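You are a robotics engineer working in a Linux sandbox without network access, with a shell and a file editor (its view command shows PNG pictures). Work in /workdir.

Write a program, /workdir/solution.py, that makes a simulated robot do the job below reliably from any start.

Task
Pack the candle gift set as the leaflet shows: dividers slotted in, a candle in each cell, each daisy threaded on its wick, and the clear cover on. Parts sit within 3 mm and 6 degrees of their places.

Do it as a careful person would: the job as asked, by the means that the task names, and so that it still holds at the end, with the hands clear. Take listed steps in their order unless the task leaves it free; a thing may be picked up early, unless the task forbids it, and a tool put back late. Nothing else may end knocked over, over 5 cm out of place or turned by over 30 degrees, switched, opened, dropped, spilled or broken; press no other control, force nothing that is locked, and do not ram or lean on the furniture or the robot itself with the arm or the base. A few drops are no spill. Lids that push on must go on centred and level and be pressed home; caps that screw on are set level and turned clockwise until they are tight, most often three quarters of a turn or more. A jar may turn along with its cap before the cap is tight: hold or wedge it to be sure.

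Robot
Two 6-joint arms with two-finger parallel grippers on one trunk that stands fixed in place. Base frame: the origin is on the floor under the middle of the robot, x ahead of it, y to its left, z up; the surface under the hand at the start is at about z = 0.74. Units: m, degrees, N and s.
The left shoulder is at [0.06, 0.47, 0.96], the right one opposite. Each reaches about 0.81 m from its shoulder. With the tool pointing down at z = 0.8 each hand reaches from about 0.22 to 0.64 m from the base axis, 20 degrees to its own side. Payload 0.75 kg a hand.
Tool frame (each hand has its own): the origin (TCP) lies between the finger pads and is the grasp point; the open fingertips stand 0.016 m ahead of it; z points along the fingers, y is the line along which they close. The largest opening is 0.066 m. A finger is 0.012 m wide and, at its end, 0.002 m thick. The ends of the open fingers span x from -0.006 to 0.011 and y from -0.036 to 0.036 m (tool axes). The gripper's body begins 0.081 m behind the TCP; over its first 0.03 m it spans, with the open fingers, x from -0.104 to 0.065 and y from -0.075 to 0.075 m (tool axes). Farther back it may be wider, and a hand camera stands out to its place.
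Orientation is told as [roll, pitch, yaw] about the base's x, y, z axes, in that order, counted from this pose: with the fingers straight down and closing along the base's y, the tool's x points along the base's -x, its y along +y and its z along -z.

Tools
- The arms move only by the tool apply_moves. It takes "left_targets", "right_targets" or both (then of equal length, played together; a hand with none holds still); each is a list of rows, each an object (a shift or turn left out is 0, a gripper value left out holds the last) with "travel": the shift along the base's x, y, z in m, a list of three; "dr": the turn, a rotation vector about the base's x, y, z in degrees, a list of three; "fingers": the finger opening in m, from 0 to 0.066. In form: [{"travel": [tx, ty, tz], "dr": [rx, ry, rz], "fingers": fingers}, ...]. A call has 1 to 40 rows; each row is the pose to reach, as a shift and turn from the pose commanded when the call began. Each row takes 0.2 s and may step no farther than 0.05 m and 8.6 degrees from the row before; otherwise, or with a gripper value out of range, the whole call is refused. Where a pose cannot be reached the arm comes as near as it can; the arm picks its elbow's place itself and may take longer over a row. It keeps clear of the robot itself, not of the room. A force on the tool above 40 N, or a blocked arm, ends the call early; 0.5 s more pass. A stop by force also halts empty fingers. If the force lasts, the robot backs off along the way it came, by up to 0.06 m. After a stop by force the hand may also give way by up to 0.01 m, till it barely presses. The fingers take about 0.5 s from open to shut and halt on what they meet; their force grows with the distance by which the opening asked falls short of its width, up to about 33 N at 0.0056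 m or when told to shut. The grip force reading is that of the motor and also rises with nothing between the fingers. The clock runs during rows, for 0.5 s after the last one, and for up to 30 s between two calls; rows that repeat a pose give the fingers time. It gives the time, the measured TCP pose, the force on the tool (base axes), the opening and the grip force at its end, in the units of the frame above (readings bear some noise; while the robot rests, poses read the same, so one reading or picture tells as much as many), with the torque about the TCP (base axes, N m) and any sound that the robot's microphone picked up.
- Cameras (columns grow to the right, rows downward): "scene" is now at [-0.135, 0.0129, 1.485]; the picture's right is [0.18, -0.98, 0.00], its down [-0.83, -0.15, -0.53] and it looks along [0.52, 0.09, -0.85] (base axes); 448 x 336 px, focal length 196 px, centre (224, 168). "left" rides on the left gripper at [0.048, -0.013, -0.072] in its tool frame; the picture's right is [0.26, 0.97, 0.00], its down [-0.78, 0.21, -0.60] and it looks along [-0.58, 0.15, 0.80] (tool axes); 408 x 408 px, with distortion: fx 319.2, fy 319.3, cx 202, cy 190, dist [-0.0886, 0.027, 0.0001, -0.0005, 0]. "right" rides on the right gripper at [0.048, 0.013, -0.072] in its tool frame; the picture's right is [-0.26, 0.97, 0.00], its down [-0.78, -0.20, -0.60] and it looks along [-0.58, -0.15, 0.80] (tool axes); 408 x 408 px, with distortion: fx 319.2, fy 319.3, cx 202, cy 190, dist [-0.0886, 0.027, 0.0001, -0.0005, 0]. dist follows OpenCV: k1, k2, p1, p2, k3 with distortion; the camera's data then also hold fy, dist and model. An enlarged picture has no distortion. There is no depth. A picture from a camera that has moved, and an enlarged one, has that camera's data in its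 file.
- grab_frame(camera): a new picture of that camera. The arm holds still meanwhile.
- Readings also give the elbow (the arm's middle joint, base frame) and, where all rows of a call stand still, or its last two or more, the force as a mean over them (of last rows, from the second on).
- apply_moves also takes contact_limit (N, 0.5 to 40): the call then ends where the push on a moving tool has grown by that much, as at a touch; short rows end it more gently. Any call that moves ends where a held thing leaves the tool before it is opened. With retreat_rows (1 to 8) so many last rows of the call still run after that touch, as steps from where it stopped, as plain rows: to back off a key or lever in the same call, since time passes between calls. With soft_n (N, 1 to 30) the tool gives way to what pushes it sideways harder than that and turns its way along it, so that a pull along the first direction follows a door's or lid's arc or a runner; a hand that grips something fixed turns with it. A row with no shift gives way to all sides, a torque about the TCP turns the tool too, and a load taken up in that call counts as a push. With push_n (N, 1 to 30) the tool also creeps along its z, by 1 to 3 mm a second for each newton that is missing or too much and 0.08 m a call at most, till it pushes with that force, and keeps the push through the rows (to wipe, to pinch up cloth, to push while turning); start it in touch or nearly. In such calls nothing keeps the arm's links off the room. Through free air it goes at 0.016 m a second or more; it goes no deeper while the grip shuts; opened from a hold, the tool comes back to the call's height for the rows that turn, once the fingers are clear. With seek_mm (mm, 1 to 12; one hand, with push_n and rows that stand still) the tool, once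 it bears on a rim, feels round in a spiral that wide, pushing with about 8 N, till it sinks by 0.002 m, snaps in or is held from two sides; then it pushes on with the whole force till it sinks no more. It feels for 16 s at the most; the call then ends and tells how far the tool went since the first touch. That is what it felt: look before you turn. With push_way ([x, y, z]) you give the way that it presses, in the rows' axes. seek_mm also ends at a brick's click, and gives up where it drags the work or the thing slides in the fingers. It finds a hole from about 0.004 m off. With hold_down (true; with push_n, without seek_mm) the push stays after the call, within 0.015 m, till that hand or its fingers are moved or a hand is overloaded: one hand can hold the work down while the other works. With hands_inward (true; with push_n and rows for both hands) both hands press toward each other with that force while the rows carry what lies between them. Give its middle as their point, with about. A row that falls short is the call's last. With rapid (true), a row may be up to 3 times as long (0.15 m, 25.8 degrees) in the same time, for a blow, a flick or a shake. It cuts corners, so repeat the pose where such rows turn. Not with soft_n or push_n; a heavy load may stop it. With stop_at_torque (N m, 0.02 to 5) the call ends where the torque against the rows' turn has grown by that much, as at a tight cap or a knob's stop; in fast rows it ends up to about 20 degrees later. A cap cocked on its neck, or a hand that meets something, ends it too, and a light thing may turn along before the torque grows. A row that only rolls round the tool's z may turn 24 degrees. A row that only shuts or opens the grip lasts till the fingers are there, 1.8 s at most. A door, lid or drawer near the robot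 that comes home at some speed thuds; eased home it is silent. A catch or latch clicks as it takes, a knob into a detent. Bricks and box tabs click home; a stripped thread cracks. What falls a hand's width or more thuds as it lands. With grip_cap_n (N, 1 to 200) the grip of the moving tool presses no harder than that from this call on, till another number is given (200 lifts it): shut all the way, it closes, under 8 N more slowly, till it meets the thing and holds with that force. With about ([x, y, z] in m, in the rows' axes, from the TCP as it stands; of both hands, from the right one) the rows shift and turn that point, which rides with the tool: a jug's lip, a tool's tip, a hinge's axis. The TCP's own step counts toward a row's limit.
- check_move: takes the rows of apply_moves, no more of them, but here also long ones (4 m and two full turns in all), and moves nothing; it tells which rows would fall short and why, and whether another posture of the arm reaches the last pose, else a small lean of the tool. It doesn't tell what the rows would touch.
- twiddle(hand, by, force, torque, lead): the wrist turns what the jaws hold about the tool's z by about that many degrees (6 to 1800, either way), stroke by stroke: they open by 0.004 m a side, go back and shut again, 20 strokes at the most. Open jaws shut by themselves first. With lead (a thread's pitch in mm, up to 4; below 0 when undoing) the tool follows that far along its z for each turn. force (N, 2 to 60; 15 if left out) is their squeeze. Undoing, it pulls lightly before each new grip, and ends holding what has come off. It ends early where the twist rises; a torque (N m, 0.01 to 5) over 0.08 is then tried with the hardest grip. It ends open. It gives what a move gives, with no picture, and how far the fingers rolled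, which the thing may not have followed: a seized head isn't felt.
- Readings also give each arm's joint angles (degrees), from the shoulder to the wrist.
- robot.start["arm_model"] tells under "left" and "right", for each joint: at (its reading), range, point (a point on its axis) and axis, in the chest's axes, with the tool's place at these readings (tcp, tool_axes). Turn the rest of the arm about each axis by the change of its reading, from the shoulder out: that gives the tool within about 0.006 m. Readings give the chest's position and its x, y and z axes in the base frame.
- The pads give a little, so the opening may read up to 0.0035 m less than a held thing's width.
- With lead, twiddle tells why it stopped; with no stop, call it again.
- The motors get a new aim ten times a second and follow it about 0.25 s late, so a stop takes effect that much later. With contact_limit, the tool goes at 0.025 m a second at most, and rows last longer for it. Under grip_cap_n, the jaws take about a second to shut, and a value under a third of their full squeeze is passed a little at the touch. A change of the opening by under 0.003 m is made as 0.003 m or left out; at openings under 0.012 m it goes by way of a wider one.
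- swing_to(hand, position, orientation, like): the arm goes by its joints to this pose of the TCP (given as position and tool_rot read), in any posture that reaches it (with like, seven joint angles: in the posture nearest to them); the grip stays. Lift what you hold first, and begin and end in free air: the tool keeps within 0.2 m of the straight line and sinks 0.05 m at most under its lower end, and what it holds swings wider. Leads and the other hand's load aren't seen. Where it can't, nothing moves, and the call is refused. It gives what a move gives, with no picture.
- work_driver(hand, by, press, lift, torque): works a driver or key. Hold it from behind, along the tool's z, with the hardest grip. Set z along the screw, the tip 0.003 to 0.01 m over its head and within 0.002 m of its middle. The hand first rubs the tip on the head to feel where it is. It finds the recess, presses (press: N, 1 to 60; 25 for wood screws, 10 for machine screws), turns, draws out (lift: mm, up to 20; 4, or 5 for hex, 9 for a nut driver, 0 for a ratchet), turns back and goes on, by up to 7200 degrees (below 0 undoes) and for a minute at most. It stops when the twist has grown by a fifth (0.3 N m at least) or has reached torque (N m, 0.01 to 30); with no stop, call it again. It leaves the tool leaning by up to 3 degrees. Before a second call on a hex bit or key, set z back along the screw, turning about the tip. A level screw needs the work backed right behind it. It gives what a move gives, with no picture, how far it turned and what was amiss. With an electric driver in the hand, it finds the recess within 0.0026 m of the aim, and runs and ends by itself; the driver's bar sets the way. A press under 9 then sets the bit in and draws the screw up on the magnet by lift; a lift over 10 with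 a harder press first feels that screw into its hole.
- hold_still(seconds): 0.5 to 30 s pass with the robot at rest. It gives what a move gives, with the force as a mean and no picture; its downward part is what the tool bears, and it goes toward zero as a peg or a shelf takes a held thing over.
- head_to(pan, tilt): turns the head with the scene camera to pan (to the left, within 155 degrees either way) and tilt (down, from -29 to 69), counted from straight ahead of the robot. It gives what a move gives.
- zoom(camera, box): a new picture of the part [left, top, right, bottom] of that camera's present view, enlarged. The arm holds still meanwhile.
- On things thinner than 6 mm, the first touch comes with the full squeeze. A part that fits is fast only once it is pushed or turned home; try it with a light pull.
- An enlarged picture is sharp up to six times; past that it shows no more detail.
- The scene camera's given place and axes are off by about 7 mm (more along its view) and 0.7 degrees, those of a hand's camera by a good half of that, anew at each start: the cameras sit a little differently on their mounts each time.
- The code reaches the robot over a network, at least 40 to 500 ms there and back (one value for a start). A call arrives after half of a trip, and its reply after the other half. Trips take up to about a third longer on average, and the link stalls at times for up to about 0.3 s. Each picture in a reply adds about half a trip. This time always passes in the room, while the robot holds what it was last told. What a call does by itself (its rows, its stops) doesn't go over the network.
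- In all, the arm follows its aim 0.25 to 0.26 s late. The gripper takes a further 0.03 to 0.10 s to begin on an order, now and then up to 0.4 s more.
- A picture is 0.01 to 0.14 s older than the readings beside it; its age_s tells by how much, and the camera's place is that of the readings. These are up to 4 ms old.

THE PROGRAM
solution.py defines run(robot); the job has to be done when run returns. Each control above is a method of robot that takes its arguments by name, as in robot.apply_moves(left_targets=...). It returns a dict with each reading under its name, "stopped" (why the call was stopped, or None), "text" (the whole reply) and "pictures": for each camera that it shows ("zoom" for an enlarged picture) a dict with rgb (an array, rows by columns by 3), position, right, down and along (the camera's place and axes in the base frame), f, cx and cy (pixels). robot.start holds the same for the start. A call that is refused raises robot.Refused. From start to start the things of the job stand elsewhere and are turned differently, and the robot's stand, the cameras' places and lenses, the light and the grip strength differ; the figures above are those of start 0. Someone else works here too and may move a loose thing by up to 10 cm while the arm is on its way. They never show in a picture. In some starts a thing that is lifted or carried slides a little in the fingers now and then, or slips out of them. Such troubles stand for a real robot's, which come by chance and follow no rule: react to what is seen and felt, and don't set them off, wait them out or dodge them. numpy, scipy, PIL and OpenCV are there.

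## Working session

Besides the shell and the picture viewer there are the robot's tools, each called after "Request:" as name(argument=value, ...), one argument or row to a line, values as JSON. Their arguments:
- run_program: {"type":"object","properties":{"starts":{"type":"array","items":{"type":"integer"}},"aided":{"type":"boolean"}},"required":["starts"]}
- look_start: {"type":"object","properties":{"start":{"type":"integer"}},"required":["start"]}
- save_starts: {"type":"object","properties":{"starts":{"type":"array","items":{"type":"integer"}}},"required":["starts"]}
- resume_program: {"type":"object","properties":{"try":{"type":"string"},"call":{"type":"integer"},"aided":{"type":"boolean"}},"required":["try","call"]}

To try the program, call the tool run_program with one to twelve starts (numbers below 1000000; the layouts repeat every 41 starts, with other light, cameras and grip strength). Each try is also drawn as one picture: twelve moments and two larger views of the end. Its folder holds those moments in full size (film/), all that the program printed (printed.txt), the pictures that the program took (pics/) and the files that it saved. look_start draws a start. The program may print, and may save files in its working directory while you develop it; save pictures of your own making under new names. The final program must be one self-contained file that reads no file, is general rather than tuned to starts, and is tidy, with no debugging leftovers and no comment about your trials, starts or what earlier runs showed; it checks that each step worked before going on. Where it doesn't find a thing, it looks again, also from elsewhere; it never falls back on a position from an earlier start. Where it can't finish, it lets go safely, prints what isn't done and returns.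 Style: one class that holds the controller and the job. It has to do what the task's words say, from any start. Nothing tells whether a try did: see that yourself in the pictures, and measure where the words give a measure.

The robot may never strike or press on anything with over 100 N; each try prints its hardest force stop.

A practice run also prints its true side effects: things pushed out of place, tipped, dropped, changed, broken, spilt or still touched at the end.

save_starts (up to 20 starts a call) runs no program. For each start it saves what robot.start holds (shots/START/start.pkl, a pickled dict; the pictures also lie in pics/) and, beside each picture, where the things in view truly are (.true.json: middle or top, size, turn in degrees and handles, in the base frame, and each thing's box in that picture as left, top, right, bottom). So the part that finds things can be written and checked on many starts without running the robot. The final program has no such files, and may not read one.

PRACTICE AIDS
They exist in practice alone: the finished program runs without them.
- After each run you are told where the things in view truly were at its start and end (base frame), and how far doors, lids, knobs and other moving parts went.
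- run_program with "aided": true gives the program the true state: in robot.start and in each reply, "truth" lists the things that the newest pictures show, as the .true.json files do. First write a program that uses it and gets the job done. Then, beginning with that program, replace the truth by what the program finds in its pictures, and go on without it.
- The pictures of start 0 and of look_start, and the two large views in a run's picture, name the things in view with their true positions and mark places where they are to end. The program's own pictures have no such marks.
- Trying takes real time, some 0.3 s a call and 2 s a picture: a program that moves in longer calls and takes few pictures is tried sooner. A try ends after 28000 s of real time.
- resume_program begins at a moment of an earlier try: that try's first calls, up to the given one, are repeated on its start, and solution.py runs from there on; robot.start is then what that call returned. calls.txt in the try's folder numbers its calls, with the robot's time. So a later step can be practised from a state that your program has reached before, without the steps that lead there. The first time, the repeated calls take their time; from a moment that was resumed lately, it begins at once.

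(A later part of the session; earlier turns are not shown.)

```bash
cd /workdir; cat src/f_find.py; echo ------------------; cat tmp/f_job_old.py
```

```text
    # ------------------------------------------------------------------------ finding things

    def ground(self, points):
        """The height of the tray's floor, the board or the table; it slopes where a thing rests on the board's edge."""
        beyond = np.maximum(np.abs(carry(inv(self.board), points)[..., :2] + (0.06, 0)) - (0.159, 0.399), 0)
        within = (np.abs(carry(inv(self.tray), points)[..., :2]) < (PITCH, 2 * PITCH)).all(-1)
        return np.interp(norm(beyond, axis=-1), (0, 0.0125), (BOARD, TABLE)) + FLOOR * within

    def slope(self, point):
        rise = np.subtract(*(self.ground(point + way * np.eye(3)) for way in (0.001, -0.001))) / 0.002
        return turn(np.degrees(np.arctan(np.cross(rise, UP))))

    def packed(self, thing):
        return any(goal.thing is thing for goal in self.goals)

    def lacking(self, kind, colour=None):
        """How many things of a kind, or of a kind and colour, are not accounted for."""
        wanted, known = ([each for each in group if each.kind == kind and colour in (None, each.colour)]
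                         for group in (self.goals, self.things))
        return len(wanted) - len(known)

    def masked(self, view):
        """The view without what the things hide; slotted dividers count as tray, and the cover is clear."""
        view = copied(view)
        for thing in self.things:
            if thing.kind != "cover" and not (thing.colour == "card" and self.packed(thing)):
                hide_points(view, carry(thing.pose, KINDS[thing.kind].cloud))
        return view

    def locate(self, view, thing, doubt, least=0.45, shown=0.2, packed=False):
        """Find a resting thing within about `doubt` of where it was thought to be.

        A share `least` of its edges that nothing hides has to agree, and a share `shown` of all.
        """
        kind, model = KINDS[thing.kind], model_of(thing.kind, thing.colour, packed)
        middle, tilt = carry(thing.pose, kind.middle), 0.2
        if thing.kind == "cover":
            tilt = 2.5
        elif not packed and (tilt_of(thing.pose) > 3 or np.ptp(self.ground(middle + circle(0.005, 0, ROUND))) > 0):
            tilt = 1500 * doubt
        spread = leeway(thing.pose, kind.middle, (doubt, doubt, doubt * 0.8 if tilt > 1 else 0.0008),
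                        (tilt, tilt, 300 * doubt + tilt), 20 * (thing.kind == "candle"))
        found = find([view], model, thing.pose, spread, min(doubt, 0.004))
        self.trace("locate", view, model, thing.pose, found, thing.kind, thing.colour)
        if found.share < least or found.count <= shown * len(model(view, found.pose)[0]):
            return False
        thing.pose = found.pose
        return True

    def locate_held(self, arm, view):
        """Find how the held thing sits in the fingers, even if it has slid in them."""
        thing = arm.held
        start, pivot = arm.tool @ thing.in_hand, carry(inv(thing.in_hand), (0.002, 0, 0.01))
        model, fits = model_of(thing.kind, thing.colour), []
        for doubt in (0.0015, 0.005):
            spread = leeway(start, pivot, (doubt, 0.0003, doubt), (200 * doubt, 1200 * doubt, 200 * doubt),
                            10 * (thing.kind == "candle"), arm.tool[:3, :3])
            fits.append(find([view], model, start, spread, 0.002))
        found = fits[1] if fits[1].share > fits[0].share + 0.08 else fits[0]
        self.trace("held" + "w" * (found is fits[1]), view, model, start, found, thing.kind, thing.colour)
        if found.share > 0.4:
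            thing.pose, thing.in_hand = found.pose, inv(arm.tool) @ found.pose
        return found.share > 0.4

    def tray_edges(self):
        return tray_model(tuple(k for k, goal in enumerate(self.goals[:4]) if goal.thing))

    def locate_tray(self, view, doubt=0.002):
        """Find the tray, and move what is packed along with it."""
        start = level(*self.tray[:2, 3], BOARD, heading(self.tray[:, 0]))
        pivot = np.clip(carry(inv(start), view.pose[:3, 3] + 0.12 * view.pose[:3, 2]), -0.1, 0.1) * (doubt < 0.01)
        spread = leeway(start, pivot, (doubt, doubt, 0.0008), (0.2, 0.2, 300 * doubt))
        view = self.masked(view) if doubt < 0.01 else view
        found = find([view], self.tray_edges(), start, spread, max(doubt / 4, 0.003))
        self.trace("tray", view, self.tray_edges(), start, found)
        if found.share < 0.45 or found.count < 25:
            return False
        for thing in filter(self.packed, self.things):
            thing.pose = found.pose @ inv(self.tray) @ thing.pose
        self.tray = found.pose
        return True

    def sweep_table(self, views, kind, models, rests, step):
        """Spots on the table, the view that shows each one best, and how well a thing matches in each resting pose."""
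        grid = lattice(np.arange(-0.28, 0.2, step), np.arange(-0.62, 0.62, step), 0)
        spots = carry(self.board, grid[(grid[:, 0] < 0.15) | (np.abs(grid[:, 1]) > 0.28)])
        spots[:, 2] = self.ground(spots)
        middles = spots + carry(rests[0], KINDS[kind].middle)[2] * UP
        owners = np.argmin([off_centre(view, middles) for view in views], axis=0)
        scores, fallen = np.zeros((len(rests), len(spots))), tilt_of(rests[0]) > 10
        for k, view in enumerate(map(self.masked, views)):
            if fallen:
                hide_edges(view, box_model(board_boxes(()), TABLE_TOP), self.board)
                hide_edges(view, self.tray_edges(), self.tray)
            busy = cv2.GaussianBlur(norm(view.grain, axis=2) * view.free, (0, 0), 0.015 / pixel_size(view, self.board[:3, 3]))
            own = (owners == k) & (sample(busy, project(view, middles)) > (0.22 if fallen else 0.1))
            for model, (r, rest) in product(models, enumerate(rests)) if own.any() else ():
                centre = spots[own].mean(0)
                scores[r, own] = np.maximum(scores[r, own], sweep(view, model, shifted(rest, centre), spots[own] - centre, step / 2))
        return spots, owners, scores

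    def search(self, views, kind, colours, rests, step, match, least):
        """Add the missing things of a kind that the views show in one of some resting poses."""
        spots, owners, scores = self.sweep_table(views, kind, [model_of(kind, colour) for colour in colours], rests, step)
        misses = 0
        while misses < 15 and scores.max() > match and self.lacking(kind):
            r, k = np.unravel_index(scores.argmax(), scores.shape)
            view, place = self.masked(views[owners[k]]), shifted(rests[r], spots[k])
            thing = Bag(kind=kind, colour=colours[0], pose=place)
            if kind == "daisy":
                thing.pose, thing.colour = pose(spots[k], self.slope(spots[k])), colour_seen(view, kind, place)
            self.trace("try", kind, scores.max().round(2), grid_of(self.board, spots[k]), tilt_of(place))
            taken = self.locate(view, thing, step, least, 0.75 * least)
            if taken and kind == "candle":
                thing.colour = colour_seen(view, kind, thing.pose)
            if taken and self.lacking(kind, thing.colour):
                self.things.append(thing)
            alike = taken | (np.array(rests)[:, :3, 2] @ place[:3, 2] > 0.9)
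            scores[np.ix_(alike, norm(spots - spots[k], axis=1) < (0.02 if taken else 3 * step))] = 0
            misses += not taken

    def search_all(self, views):
        views = [copied(view) for view in views]
        for view in views:
            hide_points(view, carry(self.board, LEAFLET[LEAFLET[:, 2] > 0.03]))
        for entry in SEARCHES:
            if self.lacking(entry[0]):
                self.search(views, *entry)

    def survey(self):
        """Look over the table from the head, and list anew what isn't packed or held."""
        for arm in self.arms:
            self.park(arm)
        self.things = [thing for thing in self.things if self.packed(thing) or any(arm.held is thing for arm in self.arms)]
        if not self.locate_tray(self.overlook(self.tray[:3, 3], 0.2), 0.003):
            self.locate_tray(self.overlook(self.tray[:3, 3], 0.32), 0.05)
            if not self.locate_tray(self.overlook(self.tray[:3, 3], 0.2), 0.003):
                raise RuntimeError("the tray was not found")
        views = [self.overlook(middle, 0.2) for middle in carry(self.board, lattice((-0.14, 0.04), spaced(0.435, 0.3), 0.02))]
        for goal, stand in zip(self.goals, STANDS):
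            thing = Bag(kind=goal.kind, colour="card", pose=self.board @ stand)
            view = min(views, key=lambda view: off_centre(view, thing.pose[:3, 3]))
            if self.lacking(goal.kind) and self.locate(view, thing, 0.002):
                self.things.append(thing)
        self.search_all(views)
------------------

    # ------------------------------------------------------------------------ finding things by hand

    def masked(self, view, *spared):
        """The view without what the things, other than dividers in their slots, may hide."""
        view = Bag(**{**vars(view), "free": view.free.copy()})
        slotted = [goal.thing for goal in self.goals[:4]]
        for thing in self.things:
            if not any(thing is other for other in slotted + list(spared)):
                hide_points(view, carry(thing.pose, KINDS[thing.kind].cloud))
        return view

    def locate(self, view, thing, doubt):
        """Find a resting thing within about `doubt` of where it was thought to be."""
        kind = KINDS[thing.kind]
        tilt = 5 if tilt_of(thing.pose) > 10 else 2 if thing.kind == "cover" else 0.2
        spread = leeway(thing.pose, kind.middle, (doubt, doubt, 0.0003 * max(tilt, 2.7)), (tilt, tilt, 300 * doubt + tilt),
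                        20 * (thing.kind == "candle"))
        found = find([view], model_of(thing.kind, thing.colour), thing.pose, spread, min(doubt, 0.004))
        self.trace("locate", view, model_of(thing.kind, thing.colour), thing.pose, found)
        if found.share > 0.45:
            thing.pose = found.pose
        return found.share > 0.45

    def locate_held(self, arm, view):
        """Find how the held thing sits in the fingers."""
        thing = arm.held
        start, pivot = arm.tool @ thing.in_hand, carry(inv(thing.in_hand), (0.002, 0, 0.01))
        spread = leeway(start, pivot, (0.002, 0.0003, 0.0012), (0.3, 1.5, 0.3), 10 * (thing.kind == "candle"), arm.tool[:3, :3])
        found = find([view], model_of(thing.kind, thing.colour), start, spread, 0.002)
        self.trace("held", view, model_of(thing.kind, thing.colour), start, found)
        if found.share > 0.4:
            thing.pose, thing.in_hand = found.pose, inv(arm.tool) @ found.pose
        return found.share > 0.4

    def locate_tray(self, view, doubt=0.002):
        model = tray_model(tuple(k for k in range(4) if self.goals[k].thing))
        start = level(*self.tray[:2, 3], BOARD, heading(self.tray[:, 0]))
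        pivot = carry(inv(start), view.pose[:3, 3] + 0.12 * view.pose[:3, 2])
        view = self.masked(view)
        found = find([view], model, start, leeway(start, pivot, (doubt, doubt, 0.0008), (0.2, 0.2, 300 * doubt)), max(doubt, 0.003))
        self.trace("tray", view, model, start, found)
        if found.share > 0.4:
            self.set_tray(found.pose)
        return found.share > 0.4

    def set_tray(self, tray):
        for goal in self.goals:
            if goal.thing:
                goal.thing.pose = tray @ inv(self.tray) @ goal.thing.pose
        self.tray = tray

    # ------------------------------------------------------------------------ picking and placing

    def place_of(self, goal):
        if goal.base:
            return stepped(goal.base.thing.pose, (0, 0, WAX, 0, 0, 0))
        return self.tray @ goal.place

    def plan(self, arm, thing, start, end, rise):
        """The best grasp by which an arm takes a thing from one pose to another."""
        kind, points, plans = KINDS[thing.kind], self.obstacles(thing), []
        for grasp in kind.grasps:
            lifted = 0.007 * (thing.kind == "daisy") * UP
            put = best_pose(arm, [twisted(shifted(end, lifted), spin) @ grasp for spin in kind.spins], kind.widths[1], points, rise)
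            pick = put and best_pose(arm, [twisted(start, spin) @ grasp for spin in kind.spins], kind.opening, points, 0.045)
            if pick:
                plans.append(Bag(arm=arm, thing=thing, pick=pick.tool, put=put.tool, end=end,
                                 merit=pick.merit + put.merit - 4e-5 * (180 - tilt_of(grasp))))
        return max(plans, key=lambda plan: plan.merit, default=None)

    def pick(self, plan):
        """Look at a thing from just short of the grasp, take it and lift it."""
        arm, thing, kind = plan.arm, plan.thing, KINDS[plan.thing.kind]
        self.park(self.right if arm is self.left else self.left)
        before = thing.pose
        if not (self.travel(arm, raised(arm, stepped(plan.pick, (0, 0, -0.05, 0, 0, 0)), 0), WIDE)
                and self.locate(self.look(arm, carry(thing.pose, kind.middle), kind.radius), thing, 0.005)):
            return False
        now = untwisted(thing.pose, before) if len(kind.spins) > 2 else thing.pose
        tool = now @ inv(before) @ plan.pick
        if not self.straight(arm, tool, 0.012, kind.opening):
            return False
        self.trace("at grasp", arm, tool)
        self.grip(arm, 0, grip_cap_n=kind.force)
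        self.trace("gripped", arm, tool)
        if not kind.widths[0] < arm.opening < kind.widths[1]:
            return False
        thing.in_hand, arm.held = inv(arm.tool) @ thing.pose, thing
        thing.in_hand[1, 3] -= carry(thing.in_hand, carry(inv(thing.pose), tool[:3, 3]))[1]
        tool = shifted(arm.tool, 0.03 * UP)
        through = self.straight(arm, tool)
        self.trace("lifted", arm, tool)
        return through

    def release(self, arm):
        thing, kind = arm.held, KINDS[arm.held.kind]
        thing.pose, arm.held = arm.tool @ thing.in_hand, None
        self.grip(arm, min(arm.opening + 0.01, WIDE))
        self.straight(arm, shifted(arm.tool, 0.02 * UP))
        self.straight(arm, raised(arm, stepped(arm.tool, (0, 0, -0.03, 0, 0, 0)), 0), fingers=WIDE)

    def deliver(self, plan, goal):
        """Bring the held thing over its place, line it up by sight and lower it home."""
        arm, thing, kind = plan.arm, plan.thing, KINDS[plan.thing.kind]

        def tool_at(place, height):
            held = arm.tool @ thing.in_hand
            spins = [untwisted(place, held)] if len(kind.spins) > 2 else [twisted(place, spin) for spin in kind.spins]
            return shifted(max(spins, key=lambda end: np.trace(end[:3, :3].T @ held[:3, :3])), height * UP) @ inv(thing.in_hand)

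        hover = shifted(plan.put, kind.hover * UP)
        if goal and goal.base:
            hover = shifted(plan.put, plan.end[:3, 3] - carry(plan.put, (0.018, 0, 0.068)))
        if not self.travel(arm, hover):
            return False
        self.trace("hover", arm, hover)
        view = self.look(arm)
        self.locate_held(arm, view)
        if goal and goal.base:
            hide_points(view, carry(thing.pose, kind.cloud))
            self.locate(view, goal.base.thing, 0.002)
        elif goal:
            self.locate_tray(view)
        place = self.place_of(goal) if goal else plan.end
        gate = tool_at(place, kind.gate if goal else 0.004)
        if not self.approach(arm, gate, thing.in_hand[:3, 3], kind.tolerance if goal else 0.003):
            return False
        self.trace("gate", arm, gate)
        self.look(arm)
        above = (arm.tool @ thing.in_hand - place)[2, 3]
        self.sink(arm, above + (-0.005 if goal and goal.base else 0.003))
        self.trace("sunk", arm, tool_at(place, 0))
        self.look(arm)
        self.release(arm)
        if goal and goal.base:
            thing.pose = place
        view = self.look(arm)
        self.locate(view, thing, 0.002)
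        if goal:
            goal.thing = thing
            self.locate_tray(view)
        return True

    def relay_spots(self, thing, arms):
        """Free places on the board that the arms reach, the best first."""
        spots = carry(self.board, lattice(np.arange(-0.195, 0.07, 0.015), np.arange(-0.375, 0.38, 0.015), 0))
        points = self.obstacles(thing)
        room = norm(spots[:, None, :2] - points[:, :2], axis=2).min(1)
        far = np.max([norm(spots - arm.shoulder, axis=1) for arm in arms], axis=0)
        near = np.min([norm(spots - arm.shoulder, axis=1) for arm in arms], axis=0)
        merit = np.minimum(room, 0.045) - 0.3 * np.maximum(far - 0.6, 0) - 0.3 * np.maximum(0.5 - near, 0) - 0.01 * far
        outside = (np.abs(carry(inv(self.tray), spots)[:, :2]) > (0.09, 0.15)).any(1)
        return [pose(spots[k]) for k in np.argsort(-merit) if room[k] > 0.025 and outside[k]]

    def fill(self, goal):
        """Bring a thing of the right kind and colour to a goal, by way of a free spot if need be."""
        used = [other.thing for other in self.goals]
        things = [thing for thing in self.things if (thing.kind, thing.colour) == (goal.kind, goal.colour)
                  and not any(thing is other for other in used)]
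        things.sort(key=lambda thing: (tilt_of(thing.pose) > 10, norm(thing.pose[:3, 3] - self.place_of(goal)[:3, 3])))
        end, rise = self.place_of(goal), KINDS[goal.kind].hover
        for thing in things:
            plans = [plan for arm in self.arms if (plan := self.plan(arm, thing, thing.pose, end, rise))]
            if plans:
                plan = max(plans, key=lambda plan: plan.merit)
                return self.pick(plan) and self.deliver(plan, goal)
            fetcher = min(self.arms, key=lambda arm: norm(thing.pose[:3, 3] - arm.shoulder))
            for spot in self.relay_spots(thing, (fetcher, self.left))[:30:3]:
                first = self.plan(self.left, thing, spot, end, rise) and self.plan(fetcher, thing, thing.pose, spot, rise)
                if first:
                    return self.pick(first) and self.deliver(first, None) and self.fill(goal)
        return False
```

```bash
cd /workdir; cat dev/base.py dev/t28.py tmp/s17.py show.py
```

```text
import pickle,time
np.set_printoptions(precision=2,suppress=True,linewidth=220)
MM=np.array([1e3,1e3,1e3,1,1,1])
STATE=None
class Spy:
    def __init__(s,robot):
        s.r=robot;s.start=robot.start;s.Refused=robot.Refused;s.calls=0;s.last=None;s.pic=None;s.truth=robot.start.get('truth');s.t=0
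    def __getattr__(s,name):
        f=getattr(s.r,name)
        def call(**k):
            r=f(**k);s.calls+=1;s.last=r;s.t=r.get('time_s',s.t)
            if r.get('pictures'): s.pic=list(r['pictures'].values())[-1]
            if r.get('truth'): s.truth=r['truth']
            if r.get('stopped'): print('   STOP call',s.calls,r['stopped'],flush=True)
            return r
        return call
class Dev(CandlePacker):
    n=0;tag=''
    def __init__(s,robot):
        if STATE:
            import zlib,base64
            s.__dict__.update(pickle.loads(zlib.decompress(base64.b64decode(STATE))));s.robot=Spy(robot);s.robot.calls=s.__dict__.get('call',0)
        else: super().__init__(Spy(robot))
    def checkpoint(s):
        s.call=s.robot.calls
        for v in [s.head]+[a.lens for a in s.arms]: v.rgb=v.tone=None
        pickle.dump({k:v for k,v in s.__dict__.items() if k!='robot'},open(f'state{s.call:04d}.pk','wb'))
    def keep(s,view,arm=None):
        d=dict(picture=s.robot.pic,pose=view.pose,free=view.free.astype(bool),truth=s.robot.truth,call=s.robot.calls,board=s.board,tray=s.tray,tag=s.tag)
        if arm: d.update(tool=arm.tool,joints=arm.joints,opening=arm.opening,mount=arm.mount,hand=arm.hand)
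        view.name=f'{s.n:03d}';pickle.dump(d,open(f'v{s.n:03d}_{arm.hand if arm else "scene"}{s.tag}.pkl','wb'));s.n+=1;return view
    def look(s,arm,*a,**k): return s.keep(super().look(arm,*a,**k),arm)
    def overlook(s,*a,**k): return s.keep(super().overlook(*a,**k))
    def trace(s,what,*a):
        if what=='study':
            arm,view,model,found,sightings=a
            if VERBOSE>1: print(view.name,arm.hand,step_between(s.board,found.pose)*MM,'share %.2f'%found.share,found.count,np.array([x.strain for x in sightings]).round(),flush=True)
        elif what=='miss': print('     miss',a[0]*1e3,a[1],flush=True)
        elif isinstance(a[0],Bag) and hasattr(a[0],'hand'):
            arm,tool=a;w=arm.hand+'_';l=s.robot.last
            print(f'  c{s.robot.calls} t{s.robot.t:.0f} {arm.hand} {what}',(arm.tool-tool)[:3,3]*1e3,tool[:3,:3]@step_between(tool,arm.tool)[3:],'lean %.0f'%(180-tilt_of(tool)),'open %.1f'%(arm.opening*1e3),l.get(w+'grip_force'),l.get(w+'wrist_force'),flush=True)
        elif isinstance(a[0],Bag) and hasattr(a[0],'rgb'):
            view,model,start,found=a[:4]
            print(f'  v{view.name} {what} %.2f'%found.share,found.count,(found.pose-start)[:3,3]*1e3,start[:3,:3]@step_between(start,found.pose)[3:],flush=True)
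            s.m=getattr(s,'m',0)+1;pickle.dump(dict(what=what,view=view.name,start=start,found=found.pose,share=found.share,free=np.packbits(view.free>0.5),more=a[4:]),open(f'g{s.m:03d}_v{view.name}_{what}.pkl','wb'));cv2.imwrite(f'f{s.m:03d}_v{view.name}_{what}.jpg',draw(view,model,found.pose),[cv2.IMWRITE_JPEG_QUALITY,92])
        else: print(' ',what,*a,flush=True)
VERBOSE=1
def draw(v,model,T):
    im=(v.rgb*(0.7+0.3*v.free[...,None])).astype(np.uint8)
    p,px,n,ch=usable_edges(v,model,T)
    if len(p):
        off=edge_offsets(v,px,n,ch,max(2,0.0004/pixel_size(v,T[:3,3])))
        for a,o in zip(px,off): cv2.circle(im,(int(a[0]*16),int(a[1]*16)),12,(0,255,0) if abs(o)<max(.7,.00024/pixel_size(v,T[:3,3])) else (255,0,0),-1,cv2.LINE_AA,4)
    return np.ascontiguousarray((im[::-1,::-1] if len(im)==408 else im)[...,::-1])
KIND=lambda n:'candle' if 'candle' in n else 'daisy' if 'daisy' in n else 'cover' if 'cover' in n else n
def grid_of(board,p): return (carry(inv(board),p)*1e3).round()
def run(robot):
    s=Dev(robot)
    for g in s.goals[10:]:
        print(g.kind,g.colour,s.fill(g),s.robot.t);s.checkpoint()
exec(open('/workdir/load.py').read())
def grid_of(board,p): return (carry(inv(board),p)*1e3).round()
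def truth_of(fs):
    T={}
    for f in fs:
        for t in pickle.load(open(f,'rb'))['truth'] or []: T[(t['name'],tuple(t['centre']))]=t
    return list(T.values())
class Off(CandlePacker):
    def __init__(s,board): s.board=s.tray=board;s.goals=list_goals();s.things=[];s.log=[]
    def trace(s,what,*a):
        if what=='try': s.log.append('%s%.2f'%(a[0][0],a[1])+('(%d,%d)'%tuple(a[2][:2]) if a[3]>40 else ''))
        if what=='busy': s.b=getattr(s,'b',[])+[a]
        if what=='locate' and s.log: s.log[-1]+='/%.2f'%a[3].share
for run in sorted(glob.glob('runs/025_start*')):
    fs=sorted(glob.glob(run+'/v00[2-5]_scene.pkl'));T=truth_of(fs);vs=[loadview(f) for f in fs];board=vs[0].info['board']
    ld=[t for t in T if t['name']=='long divider'][0];off=carry(board,(-.107,0,0))-ld['centre'];off[2]=0
    s=Off(board);t0=time.time()
    s.things=[Bag(kind=g.kind,colour='card',pose=board@st) for g,st in zip(s.goals,STANDS)]
    s.search_all(vs);o=[]
    for th in s.things[4:]:
        p=carry(th.pose,{'candle':.0345,'daisy':.004,'cover':.05}[th.kind]*UP);t=min(T,key=lambda t:norm(t['centre']+off-p));d=norm(t['centre']+off-p)
        o.append(th.colour[:2]+('L%d'%tilt_of(th.pose) if tilt_of(th.pose)>3 else '')+(':%.0f'%(d*1e3) if d<.03 and th.colour in t['name'] else ':?'))
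    print(run[-2:],'%.1fs'%(time.time()-t0),'lack',s.lacking('candle'),s.lacking('daisy'),*o);print('     ',*s.log)
import sys,glob,cv2,numpy as np,pickle,re
# show.py run [patterns...]  (fNNN overlays or vNNN raw views)
run=glob.glob(f'/workdir/runs/{sys.argv[1]}*')[0];ims=[];lab=[];cols=4;sz=None
for p in sorted(sys.argv[2:],key=lambda p:'=' not in p):
    if p.startswith('cols='): cols=int(p[5:]);continue
    if p.startswith('size='): sz=int(p[5:]);continue
    for f in sorted(glob.glob(f'{run}/{p}*')):
        if f.endswith('.pkl'):
            im=np.asarray(pickle.load(open(f,'rb'))['picture']['rgb'])[...,::-1];im=im[::-1,::-1] if len(im)==408 else im
        else: im=cv2.imread(f)
        if sz: im=cv2.resize(im,None,fx=sz/im.shape[1],fy=sz/im.shape[1],interpolation=cv2.INTER_AREA if sz<im.shape[1] else cv2.INTER_CUBIC)
        ims.append(im);lab.append(f.split('/')[-1][:-4])
h=max(i.shape[0] for i in ims);w=max(i.shape[1] for i in ims);M=np.zeros((h*((len(ims)+cols-1)//cols),w*min(cols,len(ims)),3),np.uint8)
for k,i in enumerate(ims):
    y,x=k//cols*h,k%cols*w;M[y:y+i.shape[0],x:x+i.shape[1]]=i;cv2.putText(M,lab[k],(x+2,y+12),0,.42,(0,255,255),1,cv2.LINE_AA)
cv2.imwrite('/workdir/tmp/a.png',M)
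```

```bash
cd /workdir; ls runs | tail -8; ls runs/029_start3 | grep -v '^[vfg][0-9]' ; ls runs/029_start3/film | head -20; cat runs/029_start3/printed.txt | cut -c1-170 | head -60; tail -3 runs/029_start3/calls.txt | cut -c1-300; du -sh runs; df -h . | tail -1
```

```text
025_start16
025_start17
025_start18
025_start19
026_start3
027_start3
028_start3
029_start3
calls.txt
film
film.png
pics
printed.txt
solution.py
state0281.pk
state0314.pk
state0330.pk
state0351.pk
state0367.pk
state0384.pk
state0400.pk
state0405.pk
state0421.pk
00_228s.png
01_259s.png
02_288s.png
03_322s.png
04_360s.png
05_401s.png
06_451s.png
07_504s.png
08_561s.png
09_629s.png
10_699s.png
11_771s.png
  v084 locate 0.71 151 [0.97 0.23 1.48] [ 0.49 -9.06 -0.43]
  c252 t478 right at grasp [-1.28 -0.7   0.55] [-0.01  0.28  0.19] lean 35 open 59.7 0.0 [0.8, -1.0, 1.8]
  c253 t480 right gripped [-1.16 -0.2  -0.25] [-0.01  0.37 -0.06] lean 35 open 41.3 20.8 [-6.4, -0.5, 3.7]
  c254 t481 right lifted [-1.19 -0.18 -1.42] [-0.07  0.26  0.05] lean 35 open 41.3 20.9 [10.3, -0.9, -3.9]
  c255 t489 right hover [-0.72 -1.62 -1.96] [-0.41  0.05 -0.13] lean 45 open 41.3 21.0 [0.1, 0.2, 1.8]
  v085 held 0.68 61 [-0.42 -0.12 -0.52] [-0.09  0.36  1.67]
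     miss [0.08 0.85 1.8 ] [-0.25 -0.02 -0.01]
  c257 t492 right gate [ 0.68 -0.26 -1.77] [-0.25 -0.02 -0.01] lean 45 open 41.3 21.0 [-1.9, -2.4, 2.1]
  c259 t493 right sunk [1.17 0.53 0.53] [ 0.05 -0.04 -0.  ] lean 45 open 41.3 20.7 [-3.8, -4.7, 4.7]
  v088 locate 0.71 121 [-0.77 -0.12 -0.14] [ 0.05 -0.12  0.2 ]
  v089 locate 0.87 163 [-0.44  0.87  0.69] [ 0.01 -0.11 -0.09]
  c268 t510 left at grasp [0.56 0.95 0.01] [ 0.52  0.27 -0.07] lean 22 open 59.4 0.0 [-2.3, 5.0, 2.7]
  c269 t512 left gripped [ 0.93 -1.19  0.24] [-0.02  0.01 -0.08] lean 22 open 41.3 20.9 [0.4, -1.0, 0.4]
  c270 t514 left lifted [-0.36  0.36 -2.91] [0.29 0.08 0.08] lean 22 open 41.3 20.7 [1.1, -0.6, -6.5]
  c271 t518 left hover [-1.74 -0.54 -2.57] [ 0.23  0.58 -0.32] lean 22 open 41.3 20.7 [-0.5, -0.1, 1.4]
  v090 held 0.63 77 [ 1.44 -1.78  0.51] [-0.37  0.1  -0.2 ]
  v090 tray 0.76 105 [ 0.23 -0.38  0.24] [-0.1   0.13  0.21]
     miss [ 1.65 -0.03  1.29] [0.13 0.64 0.  ]
     miss [-0.43  0.74  0.5 ] [-0.09  0.44 -0.31]
  c274 t524 left gate [ 0.5  -0.76 -0.49] [-0.09  0.44 -0.31] lean 22 open 41.3 20.9 [1.4, -1.7, 1.3]
  c276 t525 left sunk [ 0.65 -0.82  0.98] [-0.34  0.24 -0.  ] lean 22 open 41.3 20.8 [-1.2, -0.8, 5.3]
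  v093 locate 0.77 144 [-0.2  -0.38 -0.03] [ 0.09 -0.04 -0.12]
  v093 tray 0.74 118 [0.22 0.27 0.41] [-0.02  0.15 -0.04]
candle ivory True 530.2
  v094 locate 0.94 178 [ 0.3  -0.22  1.19] [ 0.07 -0.13  0.28]
  c285 t540 right at grasp [1.33 0.62 2.65] [ 0.16 -0.18 -0.08] lean 8 open 60.1 0.0 [0.8, 1.4, 1.3]
  c286 t542 right gripped [1.75 1.3  1.75] [ 0.34 -0.43  0.01] lean 8 open 41.6 20.5 [3.8, 1.9, 7.8]
  c287 t544 right lifted [-0.03  0.98 -4.47] [-0.15  0.26  0.12] lean 9 open 41.6 21.4 [1.6, 1.7, -5.0]
  c288 t546 right hover [-0.15 -0.67 -3.58] [-0.31  0.36  0.02] lean 8 open 41.6 20.4 [4.0, 6.9, -2.8]
  v095 held 0.51 69 [ 0.04 -0.37 -0.65] [-2.55  1.33 -0.08]
     miss [1.2  0.15 0.52] [-0.29  0.06 -0.05]
  c290 t549 right gate [-0.4  -0.83 -0.52] [-0.29  0.06 -0.05] lean 11 open 41.6 20.5 [-0.9, 0.7, 2.1]
  c292 t551 right sunk [ 0.03 -0.23 -0.03] [-0.21 -0.    0.  ] lean 11 open 41.6 20.9 [-1.8, -2.0, 6.1]
  v098 locate 0.76 143 [-1.01 -0.46  0.72] [ 0.06 -0.11  0.07]
  v099 locate 0.88 161 [0.26 0.77 0.47] [ 0.   -0.09  0.12]
  c301 t568 left at grasp [-1.31  0.69  0.32] [0.43 0.27 0.04] lean 0 open 60.1 0.0 [-0.3, 1.2, 2.9]
  c302 t569 left gripped [-0.82  0.28 -0.01] [0.26 0.18 0.04] lean 0 open 40.9 20.8 [-1.1, 2.1, 4.2]
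  c303 t570 left lifted [-0.03 -0.33 -1.38] [-0.08 -0.07 -0.03] lean 0 open 40.6 20.3 [2.5, -5.1, -3.9]
  c304 t576 left hover [-0.59  1.05 -0.1 ] [ 0.25  0.39 -0.06] lean 0 open 40.6 20.9 [1.4, 0.2, 1.7]
  v100 held 0.70 94 [-0.03  0.03  0.18] [-0.43  0.45 -0.32]
  v100 tray 0.85 154 [ 0.1  -0.26  0.09] [-0.12  0.15  0.  ]
     miss [ 1.07  0.52 -0.23] [-0.1   0.16 -0.08]
     miss [ 0.2  -0.31  0.27] [0.04 0.01 0.02]
  c307 t582 left gate [-0.02  0.33 -0.27] [0.04 0.01 0.02] lean 0 open 40.6 19.9 [0.6, -0.6, 1.0]
  c309 t583 left sunk [-0.03 -0.01  0.41] [-0.04 -0.05  0.  ] lean 0 open 40.9 20.6 [-1.7, 0.5, 8.2]
  v103 locate 0.30 56 [-2.36  0.73 -0.01] [-0.02 -0.03 -3.1 ]
  v103 tray 0.82 154 [-0.09  0.05  0.23] [-0.21  0.15 -0.06]
candle lilac True 588.8
  v104 locate 0.83 83 [0.   0.39 0.65] [-0.02 -0.02 -0.  ]
  c317 t598 left at grasp [-0.72  0.54  0.26] [0.36 0.25 0.01] lean 15 open 37.6 0.1 [-6.0, 8.0, 1.9]
  c318 t599 left gripped [-0.05 -1.4   0.18] [-0.17 -0.04 -0.01] lean 15 open 25.7 12.9 [2.1, -3.2, 3.5]
  c319 t601 left lifted [ 0.58 -1.64  2.23] [-0.6  -0.36 -0.05] lean 15 open 25.7 13.3 [6.0, -7.9, -3.9]
  c320 t604 left hover [-0.79 -1.43 -2.62] [ 0.13 -0.02 -0.28] lean 15 open 25.7 13.3 [4.4, -5.3, -1.6]
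  v105 held 0.71 72 [ 1.09 -0.95 -0.64] [ 0.05  0.01 -0.  ]
  v105 locate 0.71 125 [ 0.05  0.75 -0.31] [ 0.04 -0.05 -0.71]
     miss [ 0.74 -0.35  0.27] [ 0.48  0.22 -0.1 ]
     miss [ 0.22 -0.36 -0.61] [ 0.34  0.23 -0.23]
  c323 t609 left gate [0.16 0.31 0.62] [ 0.34  0.23 -0.23] lean 15 open 25.7 14.1 [0.7, -0.1, 2.1]
  c325 t611 left sunk [0.23 0.06 5.3 ] [ 0.33  0.09 -0.  ] lean 15 open 25.7 13.3 [1.5, -1.6, 1.6]
  v108 locate 0.68 67 [-1.08  1.85 -0.73] [ 0.01  0.   -0.  ]
419 769.0 s apply_moves
420 770.6 s apply_moves
421 770.9 s grab_frame
606M	runs
/dev/vda        252G  2.6G   79G   4% /
```

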